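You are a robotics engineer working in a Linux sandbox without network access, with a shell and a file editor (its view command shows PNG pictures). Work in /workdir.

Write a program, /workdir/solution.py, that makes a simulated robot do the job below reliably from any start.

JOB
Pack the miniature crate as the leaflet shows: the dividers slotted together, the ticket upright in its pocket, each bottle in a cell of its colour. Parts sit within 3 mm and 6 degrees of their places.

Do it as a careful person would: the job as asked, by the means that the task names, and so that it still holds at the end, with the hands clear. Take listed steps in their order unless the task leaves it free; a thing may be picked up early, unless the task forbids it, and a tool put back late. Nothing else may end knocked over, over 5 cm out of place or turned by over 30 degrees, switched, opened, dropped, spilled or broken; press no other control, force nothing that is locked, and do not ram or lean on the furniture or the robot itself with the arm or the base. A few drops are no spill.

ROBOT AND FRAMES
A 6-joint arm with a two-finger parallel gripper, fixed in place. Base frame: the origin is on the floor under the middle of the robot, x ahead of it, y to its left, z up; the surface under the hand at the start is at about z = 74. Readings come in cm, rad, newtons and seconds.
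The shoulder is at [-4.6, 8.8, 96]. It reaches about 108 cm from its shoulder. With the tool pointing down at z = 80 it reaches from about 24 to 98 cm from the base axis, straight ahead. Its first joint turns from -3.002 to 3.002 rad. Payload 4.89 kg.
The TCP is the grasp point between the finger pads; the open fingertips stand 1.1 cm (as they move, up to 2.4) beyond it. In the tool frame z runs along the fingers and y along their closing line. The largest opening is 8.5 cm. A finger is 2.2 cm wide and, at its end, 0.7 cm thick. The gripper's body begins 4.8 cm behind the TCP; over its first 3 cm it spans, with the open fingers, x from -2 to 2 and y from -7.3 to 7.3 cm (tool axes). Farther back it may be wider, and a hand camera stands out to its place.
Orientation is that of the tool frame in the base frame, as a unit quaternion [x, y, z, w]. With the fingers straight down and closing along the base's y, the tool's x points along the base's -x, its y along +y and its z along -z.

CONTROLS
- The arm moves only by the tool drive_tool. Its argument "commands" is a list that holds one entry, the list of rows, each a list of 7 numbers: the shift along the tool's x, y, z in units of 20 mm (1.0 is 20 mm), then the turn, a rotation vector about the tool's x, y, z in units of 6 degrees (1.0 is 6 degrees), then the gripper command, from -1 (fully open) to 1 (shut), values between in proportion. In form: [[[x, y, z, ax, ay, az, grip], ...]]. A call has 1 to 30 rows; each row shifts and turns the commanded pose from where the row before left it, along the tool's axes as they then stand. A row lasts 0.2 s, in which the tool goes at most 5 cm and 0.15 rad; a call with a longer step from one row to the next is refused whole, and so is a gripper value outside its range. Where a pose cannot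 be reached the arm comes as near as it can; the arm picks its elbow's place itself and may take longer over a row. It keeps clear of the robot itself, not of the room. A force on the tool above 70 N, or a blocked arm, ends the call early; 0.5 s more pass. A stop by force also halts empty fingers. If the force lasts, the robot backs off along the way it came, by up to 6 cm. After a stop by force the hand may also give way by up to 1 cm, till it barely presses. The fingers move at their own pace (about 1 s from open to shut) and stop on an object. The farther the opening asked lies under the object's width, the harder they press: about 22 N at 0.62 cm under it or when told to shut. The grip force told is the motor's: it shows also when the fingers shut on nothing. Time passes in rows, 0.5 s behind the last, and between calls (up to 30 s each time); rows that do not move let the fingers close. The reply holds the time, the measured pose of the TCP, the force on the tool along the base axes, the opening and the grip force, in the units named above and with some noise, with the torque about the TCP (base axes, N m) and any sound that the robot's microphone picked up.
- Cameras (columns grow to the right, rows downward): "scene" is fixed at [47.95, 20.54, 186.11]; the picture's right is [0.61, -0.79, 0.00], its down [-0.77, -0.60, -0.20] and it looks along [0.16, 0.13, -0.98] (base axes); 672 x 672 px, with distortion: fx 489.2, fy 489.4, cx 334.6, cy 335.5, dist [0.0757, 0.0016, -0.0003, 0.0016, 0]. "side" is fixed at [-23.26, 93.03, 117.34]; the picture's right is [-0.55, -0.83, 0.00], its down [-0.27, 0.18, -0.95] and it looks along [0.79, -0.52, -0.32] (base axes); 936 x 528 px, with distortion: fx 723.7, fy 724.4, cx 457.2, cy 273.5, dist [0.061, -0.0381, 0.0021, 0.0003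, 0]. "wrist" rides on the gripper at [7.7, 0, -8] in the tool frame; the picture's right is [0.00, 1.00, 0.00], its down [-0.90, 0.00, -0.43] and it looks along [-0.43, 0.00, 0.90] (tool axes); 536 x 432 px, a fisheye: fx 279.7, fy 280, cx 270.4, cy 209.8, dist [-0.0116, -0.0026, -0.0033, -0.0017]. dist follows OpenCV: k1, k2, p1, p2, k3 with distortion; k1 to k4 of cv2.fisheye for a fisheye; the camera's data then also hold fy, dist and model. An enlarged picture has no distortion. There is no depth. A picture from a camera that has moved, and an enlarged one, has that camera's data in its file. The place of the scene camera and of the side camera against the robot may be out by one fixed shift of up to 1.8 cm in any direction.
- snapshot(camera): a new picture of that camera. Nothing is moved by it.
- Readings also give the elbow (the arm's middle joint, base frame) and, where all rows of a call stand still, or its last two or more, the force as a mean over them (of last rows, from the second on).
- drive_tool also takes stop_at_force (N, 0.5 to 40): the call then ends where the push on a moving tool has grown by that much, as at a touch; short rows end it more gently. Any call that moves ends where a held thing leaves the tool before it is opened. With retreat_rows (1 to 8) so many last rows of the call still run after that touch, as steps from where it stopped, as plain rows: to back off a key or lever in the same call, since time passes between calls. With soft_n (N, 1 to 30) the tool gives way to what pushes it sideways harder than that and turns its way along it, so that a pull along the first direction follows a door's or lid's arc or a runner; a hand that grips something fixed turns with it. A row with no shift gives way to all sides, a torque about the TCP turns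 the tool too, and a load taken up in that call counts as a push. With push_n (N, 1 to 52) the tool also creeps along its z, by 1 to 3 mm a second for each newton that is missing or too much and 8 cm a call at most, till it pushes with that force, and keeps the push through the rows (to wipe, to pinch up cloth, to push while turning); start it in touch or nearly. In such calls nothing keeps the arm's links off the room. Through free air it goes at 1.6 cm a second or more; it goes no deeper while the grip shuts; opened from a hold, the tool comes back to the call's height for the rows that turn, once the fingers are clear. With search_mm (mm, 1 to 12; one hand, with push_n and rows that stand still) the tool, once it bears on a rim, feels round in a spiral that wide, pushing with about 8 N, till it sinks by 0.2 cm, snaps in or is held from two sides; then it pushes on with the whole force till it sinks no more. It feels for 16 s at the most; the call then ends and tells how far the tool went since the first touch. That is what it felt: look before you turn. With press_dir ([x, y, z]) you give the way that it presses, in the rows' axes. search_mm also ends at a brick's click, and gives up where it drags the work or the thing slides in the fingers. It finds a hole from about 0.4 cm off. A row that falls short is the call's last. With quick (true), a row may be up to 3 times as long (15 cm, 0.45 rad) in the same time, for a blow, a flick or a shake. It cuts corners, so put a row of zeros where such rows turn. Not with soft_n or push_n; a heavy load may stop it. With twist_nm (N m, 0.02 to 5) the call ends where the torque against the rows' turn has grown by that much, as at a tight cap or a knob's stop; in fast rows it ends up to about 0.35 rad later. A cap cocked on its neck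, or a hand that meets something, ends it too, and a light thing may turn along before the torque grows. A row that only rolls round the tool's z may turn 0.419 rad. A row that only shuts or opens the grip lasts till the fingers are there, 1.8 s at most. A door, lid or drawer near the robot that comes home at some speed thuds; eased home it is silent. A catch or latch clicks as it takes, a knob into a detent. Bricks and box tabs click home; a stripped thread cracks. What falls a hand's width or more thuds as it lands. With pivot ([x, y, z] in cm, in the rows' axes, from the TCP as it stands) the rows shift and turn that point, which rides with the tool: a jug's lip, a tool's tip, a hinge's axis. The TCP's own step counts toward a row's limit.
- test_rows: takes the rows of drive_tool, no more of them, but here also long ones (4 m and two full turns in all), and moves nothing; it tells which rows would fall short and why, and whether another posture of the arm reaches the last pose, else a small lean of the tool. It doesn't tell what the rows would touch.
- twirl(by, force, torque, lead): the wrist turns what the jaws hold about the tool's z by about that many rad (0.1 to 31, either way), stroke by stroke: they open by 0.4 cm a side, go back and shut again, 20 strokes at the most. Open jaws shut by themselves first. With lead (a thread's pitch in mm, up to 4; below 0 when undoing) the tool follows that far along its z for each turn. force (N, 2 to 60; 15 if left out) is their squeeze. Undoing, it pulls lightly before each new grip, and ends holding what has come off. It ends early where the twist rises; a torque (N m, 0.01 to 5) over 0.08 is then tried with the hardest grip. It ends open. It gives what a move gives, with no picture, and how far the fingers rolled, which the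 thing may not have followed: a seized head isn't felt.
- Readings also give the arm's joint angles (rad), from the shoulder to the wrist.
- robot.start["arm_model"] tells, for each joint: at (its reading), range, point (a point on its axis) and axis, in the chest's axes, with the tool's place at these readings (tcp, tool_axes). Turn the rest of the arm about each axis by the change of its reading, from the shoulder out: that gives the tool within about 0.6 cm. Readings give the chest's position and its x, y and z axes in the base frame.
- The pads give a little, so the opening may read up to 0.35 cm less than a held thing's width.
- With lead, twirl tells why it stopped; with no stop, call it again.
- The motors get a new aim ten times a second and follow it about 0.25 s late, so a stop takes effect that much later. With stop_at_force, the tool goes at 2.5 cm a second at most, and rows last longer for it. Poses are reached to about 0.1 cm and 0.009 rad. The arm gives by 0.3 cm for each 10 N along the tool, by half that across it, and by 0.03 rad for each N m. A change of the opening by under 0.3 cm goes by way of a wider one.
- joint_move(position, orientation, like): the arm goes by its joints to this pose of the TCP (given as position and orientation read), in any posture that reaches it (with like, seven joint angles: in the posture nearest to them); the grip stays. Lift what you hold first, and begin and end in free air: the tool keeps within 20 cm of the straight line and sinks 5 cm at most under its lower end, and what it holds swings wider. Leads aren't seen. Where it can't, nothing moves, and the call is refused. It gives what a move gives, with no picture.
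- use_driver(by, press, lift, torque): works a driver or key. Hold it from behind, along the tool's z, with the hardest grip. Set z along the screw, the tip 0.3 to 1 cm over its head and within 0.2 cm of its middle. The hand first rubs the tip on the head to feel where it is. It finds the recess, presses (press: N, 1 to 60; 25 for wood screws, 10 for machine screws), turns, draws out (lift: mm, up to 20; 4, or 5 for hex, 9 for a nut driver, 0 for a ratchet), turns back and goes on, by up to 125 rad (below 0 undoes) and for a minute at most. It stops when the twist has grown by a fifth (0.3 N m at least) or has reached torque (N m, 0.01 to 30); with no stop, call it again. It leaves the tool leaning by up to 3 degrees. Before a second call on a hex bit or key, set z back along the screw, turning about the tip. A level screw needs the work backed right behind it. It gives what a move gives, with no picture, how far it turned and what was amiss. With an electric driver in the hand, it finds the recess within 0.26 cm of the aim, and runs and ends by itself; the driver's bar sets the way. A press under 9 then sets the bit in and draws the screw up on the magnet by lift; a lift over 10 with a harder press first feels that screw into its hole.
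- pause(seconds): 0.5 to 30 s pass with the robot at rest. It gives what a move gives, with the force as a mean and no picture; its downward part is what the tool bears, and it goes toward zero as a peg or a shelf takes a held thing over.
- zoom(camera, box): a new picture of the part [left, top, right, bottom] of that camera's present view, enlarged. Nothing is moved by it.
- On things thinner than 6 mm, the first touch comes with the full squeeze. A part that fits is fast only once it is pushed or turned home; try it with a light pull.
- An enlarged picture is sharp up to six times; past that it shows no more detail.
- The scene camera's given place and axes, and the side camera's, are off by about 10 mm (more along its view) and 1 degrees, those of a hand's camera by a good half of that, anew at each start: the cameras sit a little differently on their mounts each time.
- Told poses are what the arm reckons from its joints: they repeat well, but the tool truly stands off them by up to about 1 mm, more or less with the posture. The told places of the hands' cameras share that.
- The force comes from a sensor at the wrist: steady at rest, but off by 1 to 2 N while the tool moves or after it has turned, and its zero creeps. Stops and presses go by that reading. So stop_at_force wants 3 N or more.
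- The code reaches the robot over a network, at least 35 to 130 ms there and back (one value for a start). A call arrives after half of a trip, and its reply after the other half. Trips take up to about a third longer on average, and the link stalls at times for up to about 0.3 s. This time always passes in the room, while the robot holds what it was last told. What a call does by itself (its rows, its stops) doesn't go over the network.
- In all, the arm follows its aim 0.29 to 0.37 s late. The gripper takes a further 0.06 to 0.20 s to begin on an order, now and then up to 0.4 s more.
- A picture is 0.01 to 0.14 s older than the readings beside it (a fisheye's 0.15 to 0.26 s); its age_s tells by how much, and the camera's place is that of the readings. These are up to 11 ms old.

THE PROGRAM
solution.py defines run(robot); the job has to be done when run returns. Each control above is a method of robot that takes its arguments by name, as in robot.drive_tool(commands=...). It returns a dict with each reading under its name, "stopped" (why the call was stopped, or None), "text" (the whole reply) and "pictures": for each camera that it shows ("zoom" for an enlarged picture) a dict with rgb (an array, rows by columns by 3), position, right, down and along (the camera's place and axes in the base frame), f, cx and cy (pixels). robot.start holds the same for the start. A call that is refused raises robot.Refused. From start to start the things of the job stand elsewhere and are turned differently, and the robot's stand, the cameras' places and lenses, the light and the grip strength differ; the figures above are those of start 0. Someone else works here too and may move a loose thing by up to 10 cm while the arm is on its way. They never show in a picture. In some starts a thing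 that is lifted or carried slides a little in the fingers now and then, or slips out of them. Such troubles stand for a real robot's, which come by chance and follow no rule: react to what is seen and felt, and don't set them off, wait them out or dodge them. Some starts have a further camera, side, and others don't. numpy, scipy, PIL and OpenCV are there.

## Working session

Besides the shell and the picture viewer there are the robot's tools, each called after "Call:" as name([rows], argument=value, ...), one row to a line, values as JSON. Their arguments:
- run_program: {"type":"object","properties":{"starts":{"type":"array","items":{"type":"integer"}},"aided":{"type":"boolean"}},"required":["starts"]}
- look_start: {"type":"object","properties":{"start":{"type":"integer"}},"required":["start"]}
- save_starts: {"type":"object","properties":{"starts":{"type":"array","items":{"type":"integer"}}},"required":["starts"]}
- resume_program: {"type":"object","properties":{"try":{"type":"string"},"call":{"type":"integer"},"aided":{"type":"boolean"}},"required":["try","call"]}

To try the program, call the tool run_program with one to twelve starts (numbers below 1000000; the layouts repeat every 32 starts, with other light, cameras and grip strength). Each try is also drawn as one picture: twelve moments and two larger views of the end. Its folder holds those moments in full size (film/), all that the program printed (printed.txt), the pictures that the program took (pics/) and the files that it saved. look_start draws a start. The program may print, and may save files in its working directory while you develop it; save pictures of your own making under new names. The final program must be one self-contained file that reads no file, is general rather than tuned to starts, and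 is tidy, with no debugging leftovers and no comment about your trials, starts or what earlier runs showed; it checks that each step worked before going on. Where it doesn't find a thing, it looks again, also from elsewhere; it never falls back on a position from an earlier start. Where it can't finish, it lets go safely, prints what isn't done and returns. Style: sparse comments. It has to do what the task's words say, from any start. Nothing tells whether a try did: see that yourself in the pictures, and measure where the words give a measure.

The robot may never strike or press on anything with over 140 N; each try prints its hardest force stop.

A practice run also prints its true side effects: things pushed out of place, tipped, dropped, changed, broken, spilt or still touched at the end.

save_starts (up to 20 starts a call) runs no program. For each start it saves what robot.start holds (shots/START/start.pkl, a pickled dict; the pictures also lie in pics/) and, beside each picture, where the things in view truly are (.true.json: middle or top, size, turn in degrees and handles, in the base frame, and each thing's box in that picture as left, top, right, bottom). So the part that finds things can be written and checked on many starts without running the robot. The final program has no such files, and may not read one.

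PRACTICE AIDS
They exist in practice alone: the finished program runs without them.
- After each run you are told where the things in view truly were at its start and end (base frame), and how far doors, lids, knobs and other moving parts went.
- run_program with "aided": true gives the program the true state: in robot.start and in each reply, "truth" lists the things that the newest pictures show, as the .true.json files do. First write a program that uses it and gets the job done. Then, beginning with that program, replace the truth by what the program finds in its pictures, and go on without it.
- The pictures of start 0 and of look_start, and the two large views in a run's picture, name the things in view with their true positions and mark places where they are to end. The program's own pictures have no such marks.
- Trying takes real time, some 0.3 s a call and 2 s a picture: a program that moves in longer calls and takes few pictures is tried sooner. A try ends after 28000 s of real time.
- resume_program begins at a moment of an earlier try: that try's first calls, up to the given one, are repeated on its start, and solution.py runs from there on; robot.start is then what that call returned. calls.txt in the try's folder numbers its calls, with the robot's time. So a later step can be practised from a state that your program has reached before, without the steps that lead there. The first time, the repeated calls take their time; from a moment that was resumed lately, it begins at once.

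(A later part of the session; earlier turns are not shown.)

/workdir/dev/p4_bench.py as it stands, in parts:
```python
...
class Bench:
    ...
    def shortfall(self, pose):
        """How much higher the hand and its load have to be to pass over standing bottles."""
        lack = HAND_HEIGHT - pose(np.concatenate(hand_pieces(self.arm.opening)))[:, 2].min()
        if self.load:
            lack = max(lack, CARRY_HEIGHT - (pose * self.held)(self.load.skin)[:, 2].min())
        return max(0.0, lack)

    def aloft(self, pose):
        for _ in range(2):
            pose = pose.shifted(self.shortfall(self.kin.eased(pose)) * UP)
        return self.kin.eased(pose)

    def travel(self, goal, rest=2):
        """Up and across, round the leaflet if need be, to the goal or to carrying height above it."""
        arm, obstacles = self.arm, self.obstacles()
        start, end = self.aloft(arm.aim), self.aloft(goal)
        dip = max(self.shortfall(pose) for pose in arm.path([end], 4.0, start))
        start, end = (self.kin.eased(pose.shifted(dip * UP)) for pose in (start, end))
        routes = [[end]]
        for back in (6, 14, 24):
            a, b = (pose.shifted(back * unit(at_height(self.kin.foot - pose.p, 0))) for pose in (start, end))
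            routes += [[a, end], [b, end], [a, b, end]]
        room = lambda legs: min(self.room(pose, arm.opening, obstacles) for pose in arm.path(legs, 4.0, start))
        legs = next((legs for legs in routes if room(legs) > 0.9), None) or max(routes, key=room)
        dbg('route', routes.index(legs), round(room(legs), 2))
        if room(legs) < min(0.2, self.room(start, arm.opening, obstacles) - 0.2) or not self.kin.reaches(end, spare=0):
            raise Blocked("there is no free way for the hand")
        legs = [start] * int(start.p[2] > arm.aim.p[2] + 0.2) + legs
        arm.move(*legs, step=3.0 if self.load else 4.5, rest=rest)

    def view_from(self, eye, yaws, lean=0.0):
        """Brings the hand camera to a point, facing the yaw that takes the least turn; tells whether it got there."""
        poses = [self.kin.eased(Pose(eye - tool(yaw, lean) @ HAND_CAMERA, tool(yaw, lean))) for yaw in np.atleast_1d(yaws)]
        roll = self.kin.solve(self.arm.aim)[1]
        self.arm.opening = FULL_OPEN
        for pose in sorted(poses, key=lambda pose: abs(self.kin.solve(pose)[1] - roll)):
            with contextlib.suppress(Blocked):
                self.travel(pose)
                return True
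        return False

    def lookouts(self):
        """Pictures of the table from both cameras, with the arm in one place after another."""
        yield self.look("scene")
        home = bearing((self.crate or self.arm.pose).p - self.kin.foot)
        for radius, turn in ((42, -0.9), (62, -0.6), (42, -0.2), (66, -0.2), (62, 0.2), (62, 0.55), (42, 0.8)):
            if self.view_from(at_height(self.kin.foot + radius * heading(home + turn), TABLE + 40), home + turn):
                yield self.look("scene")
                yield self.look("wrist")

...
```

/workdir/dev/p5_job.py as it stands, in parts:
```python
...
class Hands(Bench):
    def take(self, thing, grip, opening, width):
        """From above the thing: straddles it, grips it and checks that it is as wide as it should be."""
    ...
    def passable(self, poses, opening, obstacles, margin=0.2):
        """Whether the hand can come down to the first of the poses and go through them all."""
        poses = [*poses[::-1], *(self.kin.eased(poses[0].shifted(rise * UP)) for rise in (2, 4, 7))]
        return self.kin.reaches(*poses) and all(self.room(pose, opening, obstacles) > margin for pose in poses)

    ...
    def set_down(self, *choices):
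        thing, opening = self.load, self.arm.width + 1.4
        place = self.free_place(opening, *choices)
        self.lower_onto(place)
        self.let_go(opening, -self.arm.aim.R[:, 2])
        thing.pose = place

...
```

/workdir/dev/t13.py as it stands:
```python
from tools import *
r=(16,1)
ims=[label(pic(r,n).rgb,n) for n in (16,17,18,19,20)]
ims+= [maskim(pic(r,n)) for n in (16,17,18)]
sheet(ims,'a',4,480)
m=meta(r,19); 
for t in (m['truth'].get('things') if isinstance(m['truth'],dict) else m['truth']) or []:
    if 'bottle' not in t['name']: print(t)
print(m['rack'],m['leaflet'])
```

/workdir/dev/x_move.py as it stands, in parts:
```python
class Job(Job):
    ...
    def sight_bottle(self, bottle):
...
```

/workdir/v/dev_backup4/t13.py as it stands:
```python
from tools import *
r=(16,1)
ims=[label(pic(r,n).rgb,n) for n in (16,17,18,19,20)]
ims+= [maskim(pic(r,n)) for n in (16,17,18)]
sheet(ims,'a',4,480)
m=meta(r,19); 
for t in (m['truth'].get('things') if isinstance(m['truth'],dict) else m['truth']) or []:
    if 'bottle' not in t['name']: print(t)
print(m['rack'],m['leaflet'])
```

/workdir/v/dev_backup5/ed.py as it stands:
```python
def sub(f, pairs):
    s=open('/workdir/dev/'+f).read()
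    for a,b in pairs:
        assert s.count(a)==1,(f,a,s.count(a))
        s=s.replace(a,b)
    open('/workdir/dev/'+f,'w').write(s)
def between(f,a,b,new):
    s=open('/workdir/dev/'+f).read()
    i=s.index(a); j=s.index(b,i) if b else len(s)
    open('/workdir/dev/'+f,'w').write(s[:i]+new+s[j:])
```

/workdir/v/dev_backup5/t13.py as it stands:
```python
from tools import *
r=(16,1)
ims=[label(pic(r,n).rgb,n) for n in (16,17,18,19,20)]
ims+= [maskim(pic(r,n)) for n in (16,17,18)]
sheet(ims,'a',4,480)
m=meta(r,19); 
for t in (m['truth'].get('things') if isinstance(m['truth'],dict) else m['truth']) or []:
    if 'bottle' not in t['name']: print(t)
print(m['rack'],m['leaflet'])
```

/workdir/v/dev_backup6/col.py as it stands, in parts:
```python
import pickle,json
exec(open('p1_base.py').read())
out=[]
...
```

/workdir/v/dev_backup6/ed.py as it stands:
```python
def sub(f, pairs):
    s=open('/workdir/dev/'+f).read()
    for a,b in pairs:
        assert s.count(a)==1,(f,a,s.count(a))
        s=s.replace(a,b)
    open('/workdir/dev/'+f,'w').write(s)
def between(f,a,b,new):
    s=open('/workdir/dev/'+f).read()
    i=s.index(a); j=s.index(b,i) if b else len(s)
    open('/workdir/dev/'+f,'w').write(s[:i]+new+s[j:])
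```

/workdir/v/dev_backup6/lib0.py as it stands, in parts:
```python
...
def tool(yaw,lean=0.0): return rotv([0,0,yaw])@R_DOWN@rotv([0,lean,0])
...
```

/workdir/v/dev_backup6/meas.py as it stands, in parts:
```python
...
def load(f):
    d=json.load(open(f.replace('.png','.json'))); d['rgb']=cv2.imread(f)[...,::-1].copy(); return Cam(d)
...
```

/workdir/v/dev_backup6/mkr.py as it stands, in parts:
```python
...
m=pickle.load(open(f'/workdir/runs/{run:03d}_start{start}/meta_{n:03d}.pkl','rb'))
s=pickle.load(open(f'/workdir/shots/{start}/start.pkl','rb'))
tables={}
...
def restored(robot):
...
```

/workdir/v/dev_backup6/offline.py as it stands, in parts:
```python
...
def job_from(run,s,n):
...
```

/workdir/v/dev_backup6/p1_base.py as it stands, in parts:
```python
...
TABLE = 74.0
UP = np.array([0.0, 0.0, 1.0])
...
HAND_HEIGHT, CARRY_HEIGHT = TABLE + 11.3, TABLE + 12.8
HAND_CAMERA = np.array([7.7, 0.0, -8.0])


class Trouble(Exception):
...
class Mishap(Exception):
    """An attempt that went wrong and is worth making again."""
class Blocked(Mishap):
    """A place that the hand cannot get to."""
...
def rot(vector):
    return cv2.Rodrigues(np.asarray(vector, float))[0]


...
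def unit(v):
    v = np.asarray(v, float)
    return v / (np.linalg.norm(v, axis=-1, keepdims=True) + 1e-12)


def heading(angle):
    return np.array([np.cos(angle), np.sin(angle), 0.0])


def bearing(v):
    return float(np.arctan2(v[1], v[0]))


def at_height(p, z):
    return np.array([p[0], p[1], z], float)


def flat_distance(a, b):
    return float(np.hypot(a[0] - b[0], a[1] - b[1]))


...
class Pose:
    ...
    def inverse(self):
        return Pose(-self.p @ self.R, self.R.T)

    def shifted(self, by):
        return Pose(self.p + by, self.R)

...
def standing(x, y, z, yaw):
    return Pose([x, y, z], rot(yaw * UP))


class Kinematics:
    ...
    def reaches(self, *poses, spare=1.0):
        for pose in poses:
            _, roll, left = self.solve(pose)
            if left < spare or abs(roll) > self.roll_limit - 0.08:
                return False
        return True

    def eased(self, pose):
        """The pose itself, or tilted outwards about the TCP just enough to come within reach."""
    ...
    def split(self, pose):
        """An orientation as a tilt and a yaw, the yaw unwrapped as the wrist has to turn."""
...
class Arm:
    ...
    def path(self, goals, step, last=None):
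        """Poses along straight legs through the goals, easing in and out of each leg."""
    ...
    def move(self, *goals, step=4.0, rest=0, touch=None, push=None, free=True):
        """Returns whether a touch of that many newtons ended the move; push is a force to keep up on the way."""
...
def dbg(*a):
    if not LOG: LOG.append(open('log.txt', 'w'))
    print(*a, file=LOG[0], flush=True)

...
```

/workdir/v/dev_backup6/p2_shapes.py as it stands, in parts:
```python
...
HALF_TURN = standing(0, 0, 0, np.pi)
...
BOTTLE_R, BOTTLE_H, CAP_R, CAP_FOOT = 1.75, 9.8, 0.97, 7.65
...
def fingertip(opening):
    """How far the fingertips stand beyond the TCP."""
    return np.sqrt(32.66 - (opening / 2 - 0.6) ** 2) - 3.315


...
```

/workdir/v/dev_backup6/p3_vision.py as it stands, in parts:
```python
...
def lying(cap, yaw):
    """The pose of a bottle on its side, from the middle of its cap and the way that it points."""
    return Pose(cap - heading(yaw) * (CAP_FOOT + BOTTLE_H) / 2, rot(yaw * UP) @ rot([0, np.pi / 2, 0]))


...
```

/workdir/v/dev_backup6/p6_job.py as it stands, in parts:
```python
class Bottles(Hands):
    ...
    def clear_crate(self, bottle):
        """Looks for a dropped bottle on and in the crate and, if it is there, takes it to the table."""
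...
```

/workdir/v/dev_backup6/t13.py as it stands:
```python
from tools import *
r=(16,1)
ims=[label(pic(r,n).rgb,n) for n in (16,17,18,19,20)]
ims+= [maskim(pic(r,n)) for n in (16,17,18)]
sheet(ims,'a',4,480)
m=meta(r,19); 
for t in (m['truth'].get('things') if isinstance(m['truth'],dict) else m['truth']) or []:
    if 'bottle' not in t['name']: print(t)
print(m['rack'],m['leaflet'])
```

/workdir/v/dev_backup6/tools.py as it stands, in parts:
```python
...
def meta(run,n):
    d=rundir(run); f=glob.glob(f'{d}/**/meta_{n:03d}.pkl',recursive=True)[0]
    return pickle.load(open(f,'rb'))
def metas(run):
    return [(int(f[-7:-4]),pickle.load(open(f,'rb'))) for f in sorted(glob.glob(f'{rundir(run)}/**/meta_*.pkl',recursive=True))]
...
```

```bash
cd /workdir/dev; rm -rf ../v/dev_backup7; mkdir ../v/dev_backup7; cp *.py ../v/dev_backup7/
sed -i "s#shots/{start}/start.pkl#shots/{start%32}/start.pkl#" mkr.py
python3 - <<'E'
from ed import *
between('p4_bench.py','    def travel(self','    def view_from(','''    def travel(self, goal, rest=2):
        """Up and across, round the robot's body and the leaflet if need be, to the goal or to carrying height above it."""
        arm, obstacles = self.arm, self.obstacles()
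        start, end = self.aloft(arm.aim), self.aloft(goal)
        dip = max(self.shortfall(pose) for pose in arm.path([end], 4.0, start))
        start, end = (self.kin.eased(pose.shifted(dip * UP)) for pose in (start, end))
        radius = lambda pose: np.hypot(*pose.p[:2])
        inwards = lambda pose, by: pose.shifted(by * unit(at_height(-pose.p, 0)))
        least, line = min(BODY_RADIUS, radius(start), radius(end)), arm.path([end], 4.0, start)
        wide = [inwards(pose, min(0, radius(pose) - least - 3)) for pose in (line[len(line) // 3], line[2 * len(line) // 3])]
        routes = [[end], [*wide, end]]
        for back in (6, 14, 24):
            a, b = (inwards(pose, min(back, radius(pose) - least)) for pose in (start, end))
            routes += [[a, end], [b, end], [a, b, end]]
        room = lambda legs: min(min(self.room(pose, arm.opening, obstacles), radius(pose) - least + 3)
                                for pose in arm.path(legs, 4.0, start))
        legs = next((legs for legs in routes if room(legs) > 0.9), None) or max(routes, key=room)
        dbg('route', routes.index(legs), round(room(legs), 2))
        if room(legs) < min(0.2, self.room(start, arm.opening, obstacles) - 0.2) or not self.kin.reaches(end, spare=0):
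            raise Blocked("there is no free way for the hand")
        legs = [start] * int(start.p[2] > arm.aim.p[2] + 0.2) + legs
        arm.move(*legs, step=3.0 if self.load else 4.5, rest=rest)

''')
sub('p1_base.py',[('HAND_CAMERA = np.array([7.7, 0.0, -8.0])\n','HAND_CAMERA = np.array([7.7, 0.0, -8.0])\nBODY_RADIUS = 44.0\n')])
sub('p4_bench.py',[('((42, -0.9), (62, -0.6), (42, -0.2), (66, -0.2), (62, 0.2), (62, 0.55), (42, 0.8))','((48, -0.9), (62, -0.6), (48, -0.2), (66, -0.2), (62, 0.2), (62, 0.55), (48, 0.8))')])
E
cat > /tmp/t20.py <<'E'
import sys; sys.path.insert(0,'/workdir/dev')
from offline import *
# route statistics on the logged moves of natural runs: how near the body did the TCP's goals lie
import re
for s in range(32,48):
    d=glob.glob(f'/workdir/runs/02[45]_start{s}')[0]
    P=[]
    for l in open(d+'/log.txt'):
        if l.startswith('move'):
            P.append([float(x) for x in l.split('[')[1].split(']')[0].split()])
    P=np.array(P); r=np.hypot(P[:,0],P[:,1]); b=np.arctan2(P[:,1],P[:,0])
    routes=[int(l.split()[1]) for l in open(d+'/log.txt') if l.startswith('route')]
    print(s,'r',r.min().round(1),r.max().round(1),'bearing',b.min().round(2),b.max().round(2),'at min r',P[r.argmin()],np.bincount(routes))
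E
python3 /tmp/t20.py
```

```text
32 r 45.8 108.5 bearing 0.22 1.06 at min r [ 34.07  30.65 109.18] [54]
33 r 54.0 95.8 bearing 0.22 1.34 at min r [43.4  32.17 89.67] [57]
34 r 58.4 100.1 bearing 0.42 1.34 at min r [51.   28.38 89.67] [57]
35 r 58.1 102.0 bearing 0.15 1.21 at min r [ 23.31  53.26 108.78] [57]
36 r 46.7 99.2 bearing 0.44 1.42 at min r [ 22.09  41.14 107.28] [58]
37 r 50.0 101.6 bearing 0.26 1.31 at min r [38.24 32.22 89.67] [62]
38 r 55.3 95.6 bearing -0.01 1.33 at min r [ 13.07  53.76 108.44] [57]
39 r 50.7 98.2 bearing 0.3 1.28 at min r [37.   34.6  87.69] [55]
40 r 53.9 92.0 bearing 0.34 1.25 at min r [42.72 32.83 87.69] [60]
41 r 54.0 103.7 bearing -0.01 1.25 at min r [45.02 29.76 89.67] [59]
42 r 60.4 93.3 bearing 0.25 1.24 at min r [ 19.68  57.14 101.6 ] [57]
43 r 53.9 108.4 bearing 0.29 1.34 at min r [38.31 37.87 89.67] [58]
44 r 54.5 103.3 bearing 0.33 1.4 at min r [36.05 40.81 89.67] [107]
45 r 50.4 96.3 bearing 0.14 1.17 at min r [43.87 24.88 87.69] [54]
46 r 61.4 100.5 bearing 0.47 1.3 at min r [50.66 34.75 87.69] [56]
47 r 47.2 98.0 bearing 0.13 1.4 at min r [37.33 28.83 89.67] [59]
```

```bash
cd /workdir/dev; cat > /tmp/t21.py <<'E'
import sys; sys.path.insert(0,'/workdir/dev')
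from offline import *
def bottle_job(s,k):
    run=24 if s<40 else 25
    ms=[(n,m) for n,m in metas((run,s)) if m['tag']=='bottle hover' and len(m['packed'])==k]
    job=job_from(run,s,ms[0][0]); job.front=job.crate if job.crate.R[:,1]@job.crate.p>0 else job.crate*HALF_TURN
    return job
def rolled(job,bottle,rng):
    """topples in a random direction and rolls sideways till it touches something"""
    obs=job.obstacles(bottle); obs=obs[obs[:,2]<TABLE+3.6]
    for _ in range(50):
        yaw=rng.random()*6.283
        pose=lying(at_height(bottle.pose.p,TABLE+BOTTLE_R)+heading(yaw)*10.5,yaw)
        def gap(pose):
            q=pose.inverse()(obs); r=np.hypot(q[:,0],q[:,1]); rad=np.interp(q[:,2],[0,6,7.3,9.8],[1.75,1.75,0.97,0.97])
            return np.maximum(r-rad,np.maximum(-q[:,2],q[:,2]-9.8)).min()
        if gap(pose)<0.05: continue
        way=heading(yaw+rng.choice([-1,1])*np.pi/2)
        for d in np.arange(0,rng.random()*30,0.1):
            if gap(pose.shifted(0.1*way))<0.03: break
            pose=pose.shifted(0.1*way)
        return pose,gap(pose)
    return None,None
if __name__=='__main__':
    rng=np.random.default_rng(0); cases=[]
    for s in range(32,48):
        for k in (0,3,6,9):
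            job=bottle_job(s,k)
            for _ in range(6):
                i=int(rng.integers(len(job.bottles))); pose,g=rolled(job,job.bottles[i],rng)
                if pose: cases.append((s,k,i,pose.p,pose.R,g))
    pickle.dump(cases,open('/tmp/lying.pkl','wb')); print(len(cases),np.mean([c[-1]<0.2 for c in cases]))
E
python3 /tmp/t21.py
cat > /tmp/t22.py <<'E'
import sys; sys.path.insert(0,'/workdir/dev'); sys.path.insert(0,'/tmp')
from t21 import *
import functools
bj=functools.lru_cache(None)(bottle_job)
def grip(job,bottle,rolls):
    obstacles, yaw = job.obstacles(bottle), bearing(bottle.pose.R[:, 2])
    spots = ((4.6, BOTTLE_R), (3.2, BOTTLE_R), (1.8, BOTTLE_R), (8.9, CAP_R))
    for roll,slant, play, (along, radius), flip in itertools.product(rolls,np.radians([45, 52, 38, 30, 15, 0, -15, -30, -45]), (1.7, 0.7), spots, (0, 1)):
        R = rot(roll*heading(yaw))@tool(yaw + flip * np.pi, slant if flip else -slant)
        depth = min(0.7 * radius, (BOTTLE_R - 0.3 - 1.1 * abs(np.sin(slant))-(radius+play/2+0.75)*abs(np.sin(roll))) / np.cos(slant))
        if depth<0: continue
        grasp = Pose(bottle.pose([0, 0, along]) - (fingertip(2 * radius) - depth) * R[:, 2], R)
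        if job.passable([grasp], 2 * radius + play, obstacles, 0.05): return roll,round(np.degrees(slant)),play,along
if __name__=='__main__':
    res=[]; t=time.time()
    for s,k,i,p,R,g in pickle.load(open('/tmp/lying.pkl','rb')):
        job=bj(s,k); b=job.bottles[i]; old=b.pose; b.pose=Pose(p,R)
        r=grip(job,b,(0,0.25,-0.25,0.45,-0.45)); res.append(r)
        if r is None or r[0]:
            print(s,k,i,'gap',round(g,2),r,'leaflet',job.leaflet.inverse()(b.middle).round(1),'crate',job.front.inverse()(b.middle).round(1),'rack',job.rack.inverse()(b.middle).round(1),'r',round(flat_distance(b.middle,job.kin.foot)))
        b.pose=old
    print(len(res),sum(r is None for r in res),sum(bool(r and r[0]) for r in res),time.time()-t)
E
python3 /tmp/t22.py
```

```text
384 0.4713541666666667
32 0 2 gap 7.33 None leaflet [10.2 11.2 -2.4] crate [27.5 35.7  1.8] rack [59.6 12.7  1.8] r 110
32 0 0 gap 0.05 (-0.25, -15, 1.7, 1.8) leaflet [12.  -1.9 -2.4] crate [28.7 22.5  1.8] rack [55.2  0.2  1.8] r 97
33 0 9 gap 0.08 (0.25, 0, 0.7, 1.8) leaflet [ -1.6 -26.9  -2.4] crate [11.9 -1.   1.8] rack [ 31.6 -17.1   1.8] r 65
34 0 3 gap 0.08 (-0.25, -15, 1.7, 8.9) leaflet [ 17.6 -10.   -2.4] crate [24.9 15.9  1.8] rack [41.2 24.4  1.8] r 87
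34 0 0 gap 24.98 None leaflet [32.  22.8 -2.4] crate [39.4 48.7  1.8] rack [45.5 60.   1.8] r 121
34 6 0 gap 0.03 (-0.45, 0, 0.7, 4.6) leaflet [10.5 -0.3 -2.4] crate [17.8 25.7  1.8] rack [31.6 31.7  1.8] r 97
34 6 0 gap 0.08 (0.25, -30, 1.7, 4.6) leaflet [ 9.5 -0.1 -2.4] crate [16.8 25.8  1.8] rack [30.6 31.5  1.8] r 97
34 9 0 gap 22.4 (0.25, 15, 1.7, 8.9) leaflet [43.9 -2.9 -2.4] crate [51.3 23.   1.8] rack [64.4 38.9  1.8] r 99
34 9 0 gap 24.51 None leaflet [34.3 17.7 -2.4] crate [41.6 43.5  1.8] rack [49.1 55.8  1.8] r 117
35 0 3 gap 0.09 (0.25, 15, 1.7, 4.6) leaflet [16.1 -5.5 -2.4] crate [29.8 20.5  1.8] rack [64.4 -4.6  1.8] r 96
35 0 5 gap 7.53 None leaflet [29.7 -3.6 -2.4] crate [43.5 22.4  1.8] rack [77.3 -9.4  1.8] r 102
35 3 5 gap 19.5 None leaflet [47.1  1.5 -2.4] crate [60.9 27.4  1.8] rack [ 95.  -13.4   1.8] r 115
35 3 2 gap 0.05 (0.25, -15, 1.7, 3.2) leaflet [12.4 -1.9 -2.4] crate [26.2 24.1  1.8] rack [63.   0.4  1.8] r 99
35 6 2 gap 0.47 (0.25, 0, 1.7, 4.6) leaflet [11.3 -3.5 -2.4] crate [25.1 22.6  1.8] rack [61.3 -0.5  1.8] r 97
35 6 0 gap 0.06 (0.25, 38, 0.7, 4.6) leaflet [ 9.8 -4.8 -2.4] crate [23.6 21.2  1.8] rack [59.3 -0.9  1.8] r 95
35 6 1 gap 9.54 None leaflet [31.9  3.  -2.4] crate [45.7 28.9  1.8] rack [82.4 -4.7  1.8] r 109
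36 0 9 gap 0.11 (-0.25, -30, 0.7, 1.8) leaflet [-14.4 -33.9  -2.4] crate [-4.6 -9.5  1.8] rack [ 25.  -11.7   1.8] r 68
36 3 0 gap 4.81 (0.25, -30, 1.7, 4.6) leaflet [14.7  7.7 -2.4] crate [24.7 31.9  1.8] rack [55.5 28.8  1.8] r 103
37 3 4 gap 7.4 (0.45, 0, 0.7, 1.8) leaflet [28.7 -0.5 -2.4] crate [42.6 24.7  1.8] rack [69.5 35.1  1.8] r 102
37 6 0 gap 19.52 None leaflet [28.7 12.4 -2.4] crate [42.2 37.5  1.8] rack [68.9 48.   1.8] r 114
37 9 0 gap 0.07 (-0.25, 0, 1.7, 3.2) leaflet [ 7.9  0.9 -2.4] crate [21.8 25.3  1.8] rack [48.6 35.5  1.8] r 98
38 0 2 gap 0.09 (0.25, -15, 1.7, 8.9) leaflet [ 8.1 -3.5 -2.4] crate [22.2 22.1  1.8] rack [50.6  3.5  1.8] r 95
38 9 0 gap 0.07 None leaflet [12.1  1.5 -2.4] crate [26.4 27.   1.8] rack [56.1  6.8  1.8] r 100
39 0 11 gap 0.04 (-0.25, 45, 0.7, 8.9) leaflet [-10.6 -30.9  -2.4] crate [-2.4 -9.1  1.8] rack [20.9 -4.8  1.8] r 53
39 0 7 gap 0.09 (0.25, -30, 1.7, 1.8) leaflet [ 14.5 -28.   -2.4] crate [22.2 -3.1  1.8] rack [45.2  2.3  1.8] r 60
40 0 8 gap 1.38 (-0.25, 15, 1.7, 8.9) leaflet [  3.6 -13.7  -2.4] crate [17.3 12.2  1.8] rack [ 38.6 -12.4   1.8] r 74
40 6 0 gap 0.03 (-0.25, 15, 1.7, 3.2) leaflet [21.6 -8.6 -2.4] crate [35.4 17.2  1.8] rack [ 57.2 -14.9   1.8] r 81
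41 0 4 gap 0.09 (-0.45, 0, 0.7, 3.2) leaflet [ 16.4 -17.5  -2.4] crate [29.8  8.3  1.8] rack [57.  -3.4  1.8] r 78
41 6 0 gap 21.28 None leaflet [28.5 12.5 -2.4] crate [42.  38.2  1.8] rack [78.7 20.5  1.8] r 110
41 6 0 gap 30.97 None leaflet [12.6 31.7 -2.4] crate [26.3 57.5  1.8] rack [70.5 44.1  1.8] r 125
42 0 2 gap 9.19 None leaflet [16.9  7.9 -2.4] crate [23.7 32.9  1.8] rack [51.2 26.5  1.8] r 105
42 3 2 gap 0.03 (-0.25, -15, 1.7, 1.8) leaflet [ 19.3 -12.7  -2.4] crate [26.  12.3  1.8] rack [51.8  5.8  1.8] r 86
42 6 3 gap 22.89 (0.25, 45, 1.7, 8.9) leaflet [ 58.5 -12.5  -2.4] crate [65.1 12.3  1.8] rack [90.9  2.6  1.8] r 102
42 9 0 gap 20.89 None leaflet [39.3  0.3 -2.4] crate [46.  25.2  1.8] rack [72.8 17.1  1.8] r 104
42 9 0 gap 33.68 None leaflet [59.7  1.6 -2.4] crate [66.4 26.4  1.8] rack [93.3 16.6  1.8] r 114
43 0 4 gap 39.73 None leaflet [34.3 30.9 -2.4] crate [46.2 58.1  1.8] rack [82.7 55.   1.8] r 134
43 6 3 gap 4.19 (0.25, 30, 1.7, 1.8) leaflet [29.5 -9.  -2.4] crate [42.5 18.1  1.8] rack [72.4 16.2  1.8] r 94
43 9 2 gap 0.06 (-0.45, 15, 1.7, 8.9) leaflet [10.7  2.  -2.4] crate [23.4 28.6  1.8] rack [55.3 29.7  1.8] r 100
44 0 11 gap 0.11 (-0.25, 0, 1.7, 8.9) leaflet [-34.7  -3.6  -2.4] crate [-15.5  19.2   1.8] rack [13.6 10.6  1.8] r 95
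44 3 4 gap 0.03 (-0.45, 0, 0.7, 3.2) leaflet [ -8.5 -24.5  -2.4] crate [11.6 -0.6  1.8] rack [ 28.9 -19.2   1.8] r 71
44 3 10 gap 0.1 None leaflet [ 6.3  2.9 -2.4] crate [25.2 27.4  1.8] rack [53.7 -0.3  1.8] r 99
44 6 4 gap 13.73 (0.45, 15, 1.7, 8.9) leaflet [ 41.4 -12.1  -2.4] crate [60.9 13.9  1.8] rack [ 79.6 -28.3   1.8] r 98
44 9 3 gap 8.37 None leaflet [-52.3   7.8  -2.4] crate [-33.6  29.8   1.8] rack [ 2.2 28.1  1.8] r 111
44 9 1 gap 22.62 None leaflet [34.9 13.2 -2.4] crate [53.3 38.9  1.8] rack [83.9 -2.6  1.8] r 117
45 0 11 gap 24.81 None leaflet [62.5 -6.2 -2.4] crate [76.1 20.1  1.8] rack [94.1 29.3  1.8] r 110
45 0 2 gap 0.05 None leaflet [-17.6 -35.1  -2.4] crate [-3.9 -8.7  1.8] rack [ 20.6 -13.6   1.8] r 59
45 3 6 gap 0.08 (-0.25, 30, 0.7, 1.8) leaflet [-14.6  -3.6  -2.4] crate [-1.  22.8  1.8] rack [17.9 17.9  1.8] r 89
45 9 2 gap 23.91 None leaflet [61.7 -7.3 -2.4] crate [75.4 19.   1.8] rack [93.6 28.1  1.8] r 109
46 3 3 gap 6.58 (0.45, 0, 0.7, 3.2) leaflet [28.3 -3.  -2.4] crate [41.9 22.8  1.8] rack [66.1 24.   1.8] r 102
46 3 3 gap 7.0 None leaflet [28.2 -0.1 -2.4] crate [41.9 25.8  1.8] rack [66.2 26.9  1.8] r 105
46 6 0 gap 0.06 (-0.45, 15, 1.7, 8.9) leaflet [ 9.  -3.5 -2.4] crate [22.7 22.3  1.8] rack [46.8 24.6  1.8] r 99
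47 3 0 gap 5.27 (-0.25, 38, 0.7, 3.2) leaflet [26.8 -2.  -2.4] crate [40.5 23.5  1.8] rack [63.5 31.5  1.8] r 93
47 6 1 gap 0.1 None leaflet [10.4  3.3 -2.4] crate [24.  28.9  1.8] rack [46.6 35.1  1.8] r 95
47 9 0 gap 18.48 None leaflet [23.1 18.4 -2.4] crate [36.8 43.9  1.8] rack [57.7 51.4  1.8] r 112
384 23 31 58.02150201797485
```

```bash
cd /workdir/dev; python3 - <<'E'
from ed import *
between('p6_job.py','    def stand_up(self','    def clear_crate(','''    def lying_grips(self, bottle):
        """Grips across a lying bottle, the handiest first: their slant, the opening, the width and the hand's pose."""
        yaw, slants = bearing(bottle.pose.R[:, 2]), np.radians([45, 52, 38, 30, 15, 0, -15, -30, -45])
        spots = ((4.6, BOTTLE_R), (3.2, BOTTLE_R), (1.8, BOTTLE_R), (8.9, CAP_R))
        for roll, slant, play, (along, radius), flip in itertools.product((0, 0.25, -0.25, 0.45, -0.45), slants, (1.7, 0.7), spots, (0, 1)):
            R = rot(roll * heading(yaw)) @ tool(yaw + flip * np.pi, slant if flip else -slant)
            corner = 1.1 * abs(np.sin(slant)) + (radius + play / 2 + 0.75) * abs(np.sin(roll))
            depth = min(0.7 * radius, (BOTTLE_R - 0.3 - corner) / np.cos(slant))
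            if depth > 0.15:
                yield slant, 2 * radius + play, 2 * radius, Pose(bottle.pose([0, 0, along]) - (fingertip(2 * radius) - depth) * R[:, 2], R)

    def stand_up(self, bottle):
        """Grips a fallen bottle aslant and stands it on a free spot, or else lays it where that can be done."""
        obstacles = self.obstacles(bottle)
        for slant, opening, width, grasp in self.lying_grips(bottle):
            if self.passable([grasp], opening, obstacles, 0.05):
                dbg('NOTE stand up', np.degrees(slant), opening, 'roll', grasp.R[2, 1].round(2))
                self.take(bottle, bottle.pose.inverse() * grasp, opening, width)
                yaws = self.crate.yaw + np.arange(12) * np.pi / 6
                upright = [standing(0, 0, 0, yaw) for yaw in yaws if slant > 0.5]
                return self.set_down(upright, [lying(BOTTLE_R * UP, yaw) for yaw in yaws])
        raise Mishap(f"the fallen {bottle.name} cannot be gripped")

''')
E
cat > /tmp/t23.py <<'E'
import sys; sys.path.insert(0,'/workdir/dev'); sys.path.insert(0,'/tmp')
from offline import *
for n in (68,69,70):
    job=job_from(29,96,n); m=meta((29,96),n); print(n,m['tag'],m['call'],len(job.packed))
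    for b in job.bottles:
        if not b.upright:
            print(b.name,job.leaflet.inverse()(b.pose([[0,0,0],[0,0,9.8]])).round(1))
            obs=job.obstacles(b)
            ok=[(round(np.degrees(s)),o,round(g.R[2,1],2),round(job.room(g,o,obs),2)) for s,o,w,g in job.lying_grips(b) if job.passable([g],o,obs,0.05)]
            print(len(ok),ok[:8])
E
python3 /tmp/t23.py; grep -n -E "^(NOTE|MISHAP)" ../runs/029_start96/log.txt | tail -14
```

```text
68 bottle hover 378 6
white bottle [[-27.7  -4.6  -2.4]
 [-37.5  -4.6  -2.4]]
70 [(15, 5.2, np.float64(-0.25), np.float64(0.26)), (15, 5.2, np.float64(0.25), np.float64(0.26)), (15, 5.2, np.float64(-0.25), np.float64(0.27)), (15, 5.2, np.float64(0.25), np.float64(0.27)), (15, 5.2, np.float64(-0.25), np.float64(0.24)), (15, 5.2, np.float64(0.25), np.float64(0.24)), (15, 4.2, np.float64(-0.25), np.float64(0.4)), (15, 4.2, np.float64(0.25), np.float64(0.4))]
69 bottle placed 389 6
white bottle [[-27.7  -4.6  -2.4]
 [-37.5  -4.6  -2.4]]
70 [(15, 5.2, np.float64(-0.25), np.float64(0.26)), (15, 5.2, np.float64(0.25), np.float64(0.26)), (15, 5.2, np.float64(-0.25), np.float64(0.27)), (15, 5.2, np.float64(0.25), np.float64(0.27)), (15, 5.2, np.float64(-0.25), np.float64(0.24)), (15, 5.2, np.float64(0.25), np.float64(0.24)), (15, 4.2, np.float64(-0.25), np.float64(0.4)), (15, 4.2, np.float64(0.25), np.float64(0.4))]
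70 bottle hover 391 7
white bottle [[-27.7  -4.6  -2.4]
 [-37.5  -4.6  -2.4]]
70 [(15, 5.2, np.float64(-0.25), np.float64(0.26)), (15, 5.2, np.float64(0.25), np.float64(0.26)), (15, 5.2, np.float64(-0.25), np.float64(0.27)), (15, 5.2, np.float64(0.25), np.float64(0.27)), (15, 5.2, np.float64(-0.25), np.float64(0.24)), (15, 5.2, np.float64(0.25), np.float64(0.24)), (15, 4.2, np.float64(-0.25), np.float64(0.4)), (15, 4.2, np.float64(0.25), np.float64(0.4))]
607:NOTE INJECT white bottle 0.56 0.35 call 316
609:MISHAP injected call 317
615:NOTE strays 0 0
683:MISHAP the fallen white bottle cannot be gripped call 362
811:MISHAP the fallen white bottle cannot be gripped call 443
818:MISHAP the fallen white bottle cannot be gripped call 446
825:MISHAP the fallen white bottle cannot be gripped call 449
832:MISHAP the fallen white bottle cannot be gripped call 452
839:MISHAP the fallen white bottle cannot be gripped call 455
846:MISHAP the fallen white bottle cannot be gripped call 458
853:MISHAP the fallen white bottle cannot be gripped call 461
860:MISHAP the fallen white bottle cannot be gripped call 464
867:MISHAP the fallen white bottle cannot be gripped call 467
874:MISHAP the fallen white bottle cannot be gripped call 470
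```

```bash
cd /workdir/dev; cat > x_res.py <<'E'
def run(robot):
    job = restored(robot)
    try:
        b = [b for b in job.bottles if not b.upright][0]
        for _ in range(4):
            job.sight_bottle(b)
            if b.upright:
                print('STANDS'); break
            job.stand_up(b)
    except Exception:
        import traceback
        dbg(traceback.format_exc())
        print(traceback.format_exc()[-300:])
E
python3 mkr.py 29 96 65 x_res.py
```

```text
resume at call 362
```

Call:
resume_program(try="029_start96", call=362, aided=true)

```text
start 96: the program ran to its end; ended at 759 s after 28 calls; force stops 0; side effects: none; picture: runs/032_start96/film.png
truly, at the start (base frame, cm): long divider middle [41.2, 72.3, 77.6], turned -21.0 degrees; long divider middle [42.6, 76.1, 77.6], turned -21.0 degrees; short divider middle [37.0, 61.1, 77.6], turned -21.0 degrees; short divider middle [38.4, 64.8, 77.6], turned -21.0 degrees; short divider middle [39.8, 68.6, 77.6], turned -21.0 degrees; batch ticket middle [35.7, 57.4, 77.9], turned -21.0 degrees; round red miniature middle [89.4, 32.8, 78.9], turned 159.0 degrees; round blue miniature middle [73.4, 51.8, 78.9], turned -11.0 degrees; round white miniature middle [78.9, 29.4, 78.9], turned -180.0 degrees; round red miniature middle [78.5, 43.3, 78.9], turned 129.0 degrees; round blue miniature middle [55.0, 28.8, 78.9], turned 65.0 degrees; round white miniature middle [84.3, 45.5, 78.9], turned 46.0 degrees; round red miniature middle [60.2, 15.7, 78.9], turned -170.0 degrees; round blue miniature middle [80.5, 17.8, 78.9], turned -119.0 degrees; round white miniature middle [68.2, 31.3, 78.9], turned 4.0 degrees; round red miniature middle [100.3, 43.3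, 78.9], turned 10.0 degrees
truly, at the end (base frame, cm): long divider middle [53.3, 50.5, 77.4], turned -45.0 degrees; long divider middle [56.2, 53.4, 77.4], turned -45.0 degrees; short divider middle [51.9, 54.8, 77.4], turned 45.0 degrees; short divider middle [57.6, 49.0, 77.4], turned 45.0 degrees; short divider middle [54.8, 51.9, 77.4], turned 45.0 degrees; batch ticket middle [49.9, 47.0, 78.7], turned -44.0 degrees; round red miniature middle [89.4, 32.8, 78.9], turned 159.0 degrees; round blue miniature middle [50.4, 56.2, 79.3], turned -41.0 degrees; round white miniature middle [78.9, 29.4, 78.9], turned -180.0 degrees; round red miniature middle [53.3, 59.2, 79.3], turned 144.0 degrees; round blue miniature middle [55.0, 28.8, 78.9], turned 65.0 degrees; round white miniature middle [84.3, 45.5, 78.9], turned 46.0 degrees; round red miniature middle [62.0, 50.4, 79.3], turned -140.0 degrees; round blue miniature middle [80.5, 17.8, 78.9], turned -119.0 degrees; round white miniature middle [59.0, 53.3, 79.3], turned 19.0 degrees; round red miniature middle [100.3, 43.3, 78.9], turned 10.0 degrees
STANDS
```

```bash
cd /workdir/runs/032_start96; grep -v "^  pic\|^route" log.txt | cut -c1-220 | head -70
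```

```text
move [62.17 83.97 89.38] miss [-0.02  0.04  0.07] [-0.003  0.    -0.001] F [ -2.3   1.1  -0.6  -6.  -38.  -15. ] w 8.51 0.0 t 700.2   
bottles seen 1 known 7 packed 5
fit 0.0 [ 0.   -0.46 -0.17 -0.04  0.    0.  ] 0.65 moved [-0.2 -0.6  0. ]
NOTE stand up 14.999999999999998 5.2 roll -0.25
move [58.17 78.3  87.84] miss [-0.1   0.01 -0.02] [-0.003 -0.001  0.   ] F [ 1.1  0.2 -0.2 -1.  18.   2. ] w 8.51 0.1 t 704.1   
move [58.17 78.3  81.16] miss [0.02 0.   0.02] [ 0.003 -0.002  0.001] F [ 1.4 -0.5  0.  10.  24.   7. ] w 5.21 0.1 t 706.0   
move [58.17 78.3  77.56] miss [ 0.05 -0.05  0.13] [ 0.005 -0.002  0.004] F [-0.9  0.   2.8 -6.  -1.  -6. ] w 5.21 0.8 t 708.4  6 
fingers 0 -> 3.46 35.0 F [-0.2  0.2  0.7  9.   0.   1. ] t 709.9   HELD round red miniature [11.88 15.58 -2.8 ] tilt 0 z [74.4, 84.2]
move [58.17 78.3  90.39] miss [0.04 0.   0.01] [-0.005  0.005  0.008] F [ -0.1   0.6  -0.2 -10.    1.   -6. ] w 3.46 34.9 t 712.9    HELD round red miniature [ 9.09 18.87  8.58] tilt 0 z [74.4, 84.2]
move [44.61 37.7  90.42] miss [-0.01  0.06 -0.05] [ 0.002 -0.006  0.003] F [-0.1  0.  -1.   0.  -3.  -1. ] w 3.46 34.9 t 717.4    HELD batch ticket [-10.64  -4.36  10.84] tilt 0 z [75.4, 82.0]
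move [44.61 37.7  80.56] miss [-0.05 -0.06 -0.02] [-0.    -0.004  0.005] F [ -0.6   0.4  -1.7  -8.  -14.   -1. ] w 3.46 34.7 t 720.0    HELD batch ticket [-8.36 -6.86  1.59] tilt 0 z [75.4, 82.0]
move [44.61 37.7  76.36] miss [-0.   -0.06  1.14] [0.    0.009 0.002] F [ 0.3  0.1  0.3  0.   1.  -1. ] w 3.46 35.2 t 724.0 stopped in row 17: the force on the tool changed by as much as was ask 5  HELD batch ticket [-7.
fingers 4.859999999999999 -> 4.83 0.0 F [ 0.4  0.1  0.4  4.  11.  -2. ] t 725.4  
move [43.41 38.43 81.24] miss [ 0.02 -0.   -0.02] [ 0.002  0.007 -0.002] F [ 0.2  0.8  0.6 -7.   5.  -6. ] w 4.83 0.0 t 727.1   
move [40.94 41.94 89.38] miss [-0.    0.01 -0.03] [-0.001  0.007 -0.003] F [ 0.9 -1.   0.7 15.  18.  -5. ] w 8.51 0.0 t 730.1   
bottles seen 1 known 7 packed 5
fit 0.0 [ 0.   -0.79 -0.06 -0.09  0.    0.  ] 0.59 moved [-0.2 -0.1  0. ]
NOTE stand up 45.0 5.2 roll 0.0
move [45.04 36.8  86.84] miss [-0.03 -0.01  0.01] [ 0.002 -0.    -0.002] F [  0.1  -0.9  -1.3 -10.   -1.   -1. ] w 8.51 0.1 t 732.7   
move [45.04 36.8  80.29] miss [-0.01  0.02  0.01] [ 0.002 -0.    -0.002] F [ 0.6 -1.4 -1.1 -2.   5.  -3. ] w 5.24 0.1 t 734.6   
move [45.04 36.8  76.69] miss [ 0.02  0.02 -0.03] [-0.007  0.001  0.003] F [ 0.3  0.2  0.2  2.   4.  -4. ] w 5.24 0.2 t 737.0  6 
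fingers 0 -> 3.46 35.0 F [-0.   0.2  0.3 -1.   3.  -3. ] t 738.5   HELD batch ticket [-4.65 -7.27 -7.53] tilt 0 z [75.4, 82.0]
move [45.04 36.8  89.47] miss [-0.02 -0.01 -0.05] [-0.005  0.     0.004] F [-0.1 -0.1 -0.6  3.  -1.  -2. ] w 3.46 34.8 t 741.5    HELD batch ticket [-13.68  -7.33   1.47] tilt 0 z [75.4, 82.0]
move [61.73 32.26 92.32] miss [ 0.05 -0.03 -0.03] [0.002 0.    0.005] F [ -2.    0.6   1.2 -10.  -37.  -19. ] w 3.46 35.2 t 745.6    HELD round blue miniature [ 7.84  7.11 11.18] tilt 0 z [74.0, 83.8]
move [61.73 32.26 81.16] miss [0.07 0.03 0.01] [-0.002  0.001  0.   ] F [ -1.4   0.3   1.9 -13.  -36.  -13. ] w 3.46 34.8 t 748.5    HELD round blue miniature [-0.04  7.25  3.33] tilt 0 z [74.0, 83.8]
move [61.73 32.26 76.96] miss [0.04 0.08 1.32] [-0.004 -0.001 -0.001] F [ 0.7 -0.1  0.3  9.   8.   2. ] w 3.46 35.1 t 752.8 stopped in row 18: the force on the tool changed by as much as was ask 5  HELD round blue miniat
fingers 4.859999999999999 -> 4.83 0.2 F [ 0.5 -0.4 -0.5  7.   4.  -3. ] t 754.1  
move [63.77 30.29 81.11] miss [-0.07  0.09 -0.03] [-0.006 -0.001 -0.002] F [ 0.7  0.3 -0.5  1.  12.   5. ] w 4.83 0.1 t 755.9   
move [61.07 32.9  89.67] miss [-0.1   0.06 -0.02] [ 0.002 -0.002  0.001] F [ 2.4 -0.8 -0.3 11.  33.   4. ] w 6.04 0.1 t 759.2   
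bottles seen 1 known 7 packed 5
fit 0.0 [ 0.06 -0.02  0.    0.    0.    0.  ] 0.62 moved [-0.1  0.1  0. ]
```

View /workdir/runs/032_start96/film.png

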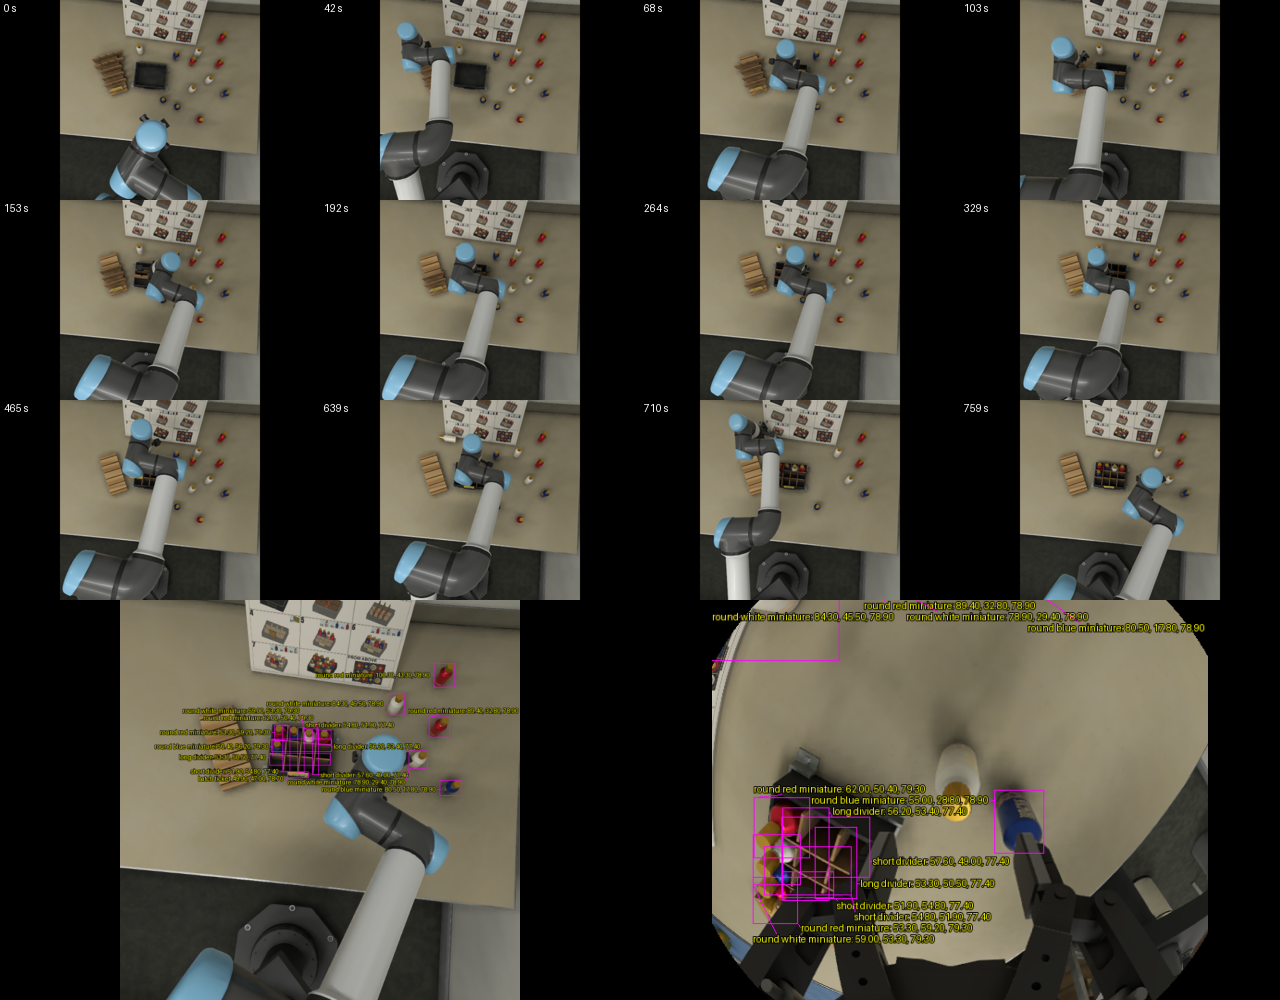

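```bash
cd /workdir/runs; for d in 026_start13 029_start100 029_start101; do echo == $d; grep -n -E "^(NOTE|MISHAP)" $d/log.txt | cut -c1-150; done; cat /tmp/t13.py
```

```text
== 026_start13
69:NOTE found long divider [-0.4 12.3  2. ] slope -26.0 roll 0.07
== 029_start100
118:NOTE INJECT long divider 0 0 call 68
120:MISHAP injected call 69
138:NOTE found long divider [-0.1  4.   4.3] slope 46.0 roll 0.01
143:NOTE shove on_face False [-1.8  1.8  0. ]
166:NOTE found long divider [-1.8  4.   4.2] slope 46.0 roll -0.0
170:NOTE hook
183:NOTE regrip 0.03
244:NOTE INJECT short divider 0.61 0 call 129
246:MISHAP injected call 130
264:NOTE found short divider [16.7  2.1  0.3] slope -3.0 roll 0.01
267:NOTE shove on_face True [3.5 2.  0. ]
290:NOTE found short divider [16.9  4.9  0.3] slope -3.0 roll 0.0
293:NOTE shove on_face True [-2.3  1.   0. ]
317:NOTE found short divider [16.9  4.9  0.3] slope -3.0 roll 0.0
320:NOTE shove on_face True [-2.3  1.   0. ]
344:NOTE found short divider [15.8  4.6  0.1] slope 0.0 roll 0.01
347:NOTE shove on_face True [2.5 0.1 0. ]
370:NOTE found short divider [16.6  5.5  0.1] slope 0.0 roll 0.0
373:NOTE shove on_face True [-2.3  0.9  0. ]
396:NOTE found short divider [15.4  5.2  0.2] slope 0.0 roll 0.01
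399:NOTE shove on_face True [ 2.3 -0.9  0. ]
422:NOTE found short divider [16.5  5.8  0.2] slope 0.0 roll 0.0
425:NOTE shove on_face True [ 2.3 -0.9  0. ]
448:NOTE found short divider [16.6  5.9  0.1] slope -0.0 roll 0.0
451:NOTE shove on_face True [ 2.3 -0.9  0. ]
458:MISHAP the short divider stays out of reach call 221
475:NOTE found short divider [16.6  5.9  0.1] slope 0.0 roll 0.0
478:NOTE shove on_face True [ 2.3 -1.   0. ]
500:NOTE found short divider [16.6  5.9  0.1] slope -0.0 roll 0.0
503:NOTE shove on_face True [ 2.3 -1.   0. ]
525:NOTE found short divider [16.6  5.9  0.1] slope -0.0 roll 0.01
528:NOTE shove on_face True [ 2.3 -1.   0. ]
550:NOTE found short divider [16.6  6.   0.2] slope -0.0 roll 0.0
553:NOTE shove on_face True [ 2.3 -1.   0. ]
575:NOTE found short divider [16.6  6.   0.1] slope -0.0 roll 0.0
578:NOTE shove on_face True [-2.5  0.   0. ]
601:NOTE found short divider [15.7  5.2  0.2] slope 0.0 roll 0.01
604:NOTE shove on_face True [ 2.3 -1.   0. ]
627:NOTE found short divider [16.6  5.7  0.1] slope 0.0 roll 0.01
630:NOTE shove on_face True [-2.3  1.   0. ]
653:NOTE found short divider [15.3  5.3  0.1] slope 0.0 roll 0.0
656:NOTE shove on_face True [ 2.3 -1.   0. ]
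663:MISHAP the short divider stays out of reach call 310
681:NOTE found short divider [16.6  5.9  0.2] slope 0.0 roll 0.01
684:NOTE shove on_face True [ 2.3 -1.   0. ]
706:NOTE found short divider [16.6  5.9  0.2] slope -0.0 roll 0.0
709:NOTE shove on_face True [ 2.3 -1.   0. ]
731:NOTE found short divider [16.6  5.9  0.1] slope -0.0 roll 0.0
734:NOTE shove on_face True [ 2.3 -1.   0. ]
756:NOTE found short divider [16.6  6.   0.1] slope -0.0 roll 0.0
759:NOTE shove on_face True [-2.5  0.   0. ]
782:NOTE found short divider [15.8  5.3  0.2] slope 0.0 roll 0.0
785:NOTE shove on_face True [-1.7  1.8  0. ]
809:NOTE found short divider [14.3  5.5  0.1] slope 0.0 roll 0.0
814:NOTE pinch; ledge [37.9 -2.2  6.6] [ 7.7 -0.   6.6]
848:NOTE found short divider [38.  -2.2  6.6] slope -0.0 roll 0.0
852:NOTE hook
865:NOTE regrip 0.6
1112:MISHAP it slipped out of the fingers call 533
1118:NOTE strays 0 0
1172:MISHAP it slipped out of the fingers call 569
1178:NOTE strays 0 0
1270:MISHAP it slipped out of the fingers call 631
1276:NOTE strays 0 0
1388:MISHAP it slipped out of the fingers call 706
1394:NOTE strays 0 0
== 029_start101
243:NOTE INJECT short divider 0.41 0 call 135
245:MISHAP injected call 136
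263:NOTE found short divider [11.3  0.5  1.3] slope 6.0 roll -0.14
266:NOTE shove on_face True [-0.8 -2.4  0. ]
289:NOTE found short divider [11.4  0.4  1.3] slope 6.0 roll -0.14
292:NOTE shove on_face True [-0.8 -2.4  0. ]
315:NOTE found short divider [11.4  0.4  1.3] slope 6.0 roll -0.14
318:NOTE shove on_face True [-0.8 -2.4  0. ]
341:NOTE found short divider [11.4  0.4  1.3] slope 5.0 roll -0.14
344:NOTE shove on_face True [-0.8 -2.4  0. ]
367:NOTE found short divider [11.4  0.4  1.2] slope 5.0 roll -0.14
370:NOTE shove on_face True [-0.8 -2.4  0. ]
393:NOTE found short divider [11.5  0.4  1.2] slope 5.0 roll -0.14
396:NOTE shove on_face True [-0.8 -2.4  0. ]
419:NOTE found short divider [11.5  0.4  1.3] slope 5.0 roll -0.14
422:NOTE shove on_face True [-0.8 -2.4  0. ]
445:NOTE found short divider [11.5  0.3  1.3] slope 1.0 roll -0.18
448:NOTE shove on_face True [-0.8 -2.4  0. ]
455:MISHAP the short divider stays out of reach call 225
473:NOTE found short divider [11.6  0.3  0.5] slope 2.0 roll -0.03
486:NOTE pinch; ledge [19.6 10.1  6.6] [-7.7 -0.   6.6]
518:NOTE found short divider [19.9 10.   6.5] slope -0.0 roll -0.0
522:NOTE hook
536:NOTE regrip 0.72
606:NOTE INJECT short divider 0 0 call 299
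608:MISHAP injected call 300
626:NOTE found short divider [-0.  -2.9  2.3] slope -0.0 roll -0.0
643:NOTE pinch; ledge [19.6 10.1  6.6] [-7.7  0.   6.6]
676:NOTE found short divider [19.5 10.1  6.5] slope -0.0 roll 0.0
680:NOTE hook
694:NOTE regrip 0.7
971:NOTE INJECT white bottle 0.93 0.0 call 505
973:MISHAP injected call 506
979:NOTE strays 0 1
986:MISHAP the fingers missed the white bottle call 514
992:NOTE strays 1 0
1001:NOTE on top [ 0.45 -0.46 -0.08 -0.04 -0.2   0.  ] 0.18
1003:NOTE stand up 45.0 0 1.7 8.9
1011:MISHAP the fingers missed the white bottle call 527
1017:NOTE strays 0 1
import sys; sys.path.insert(0,'/workdir/dev')
from offline import *
def pics_near(run,line,k=1,after=False):
    L=open(rundir(run)+'/log.txt').read().split('\n')
    if after: return [int(l.split()[1]) for l in L[line:] if l.startswith('  pic')][:k]
    return [int(l.split()[1]) for l in L[:line] if l.startswith('  pic')][-k:]
if __name__=='__main__':
  ims=[]
  for run,ns in (((29,96),pics_near((29,96),683,1)),((29,99),pics_near((29,99),808,1)+pics_near((29,99),808,1,True)),((29,100),pics_near((29,100),448,4)[::2]),((29,101),pics_near((29,101),289,4)[::2]),((29,101),pics_near((29,101),979,1)+pics_near((29,101),992,1))):
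    for n in ns: ims.append(label(pic(run,n).rgb,f'{run[1]} {n}'))
  sheet(ims,'a',3,500)
```

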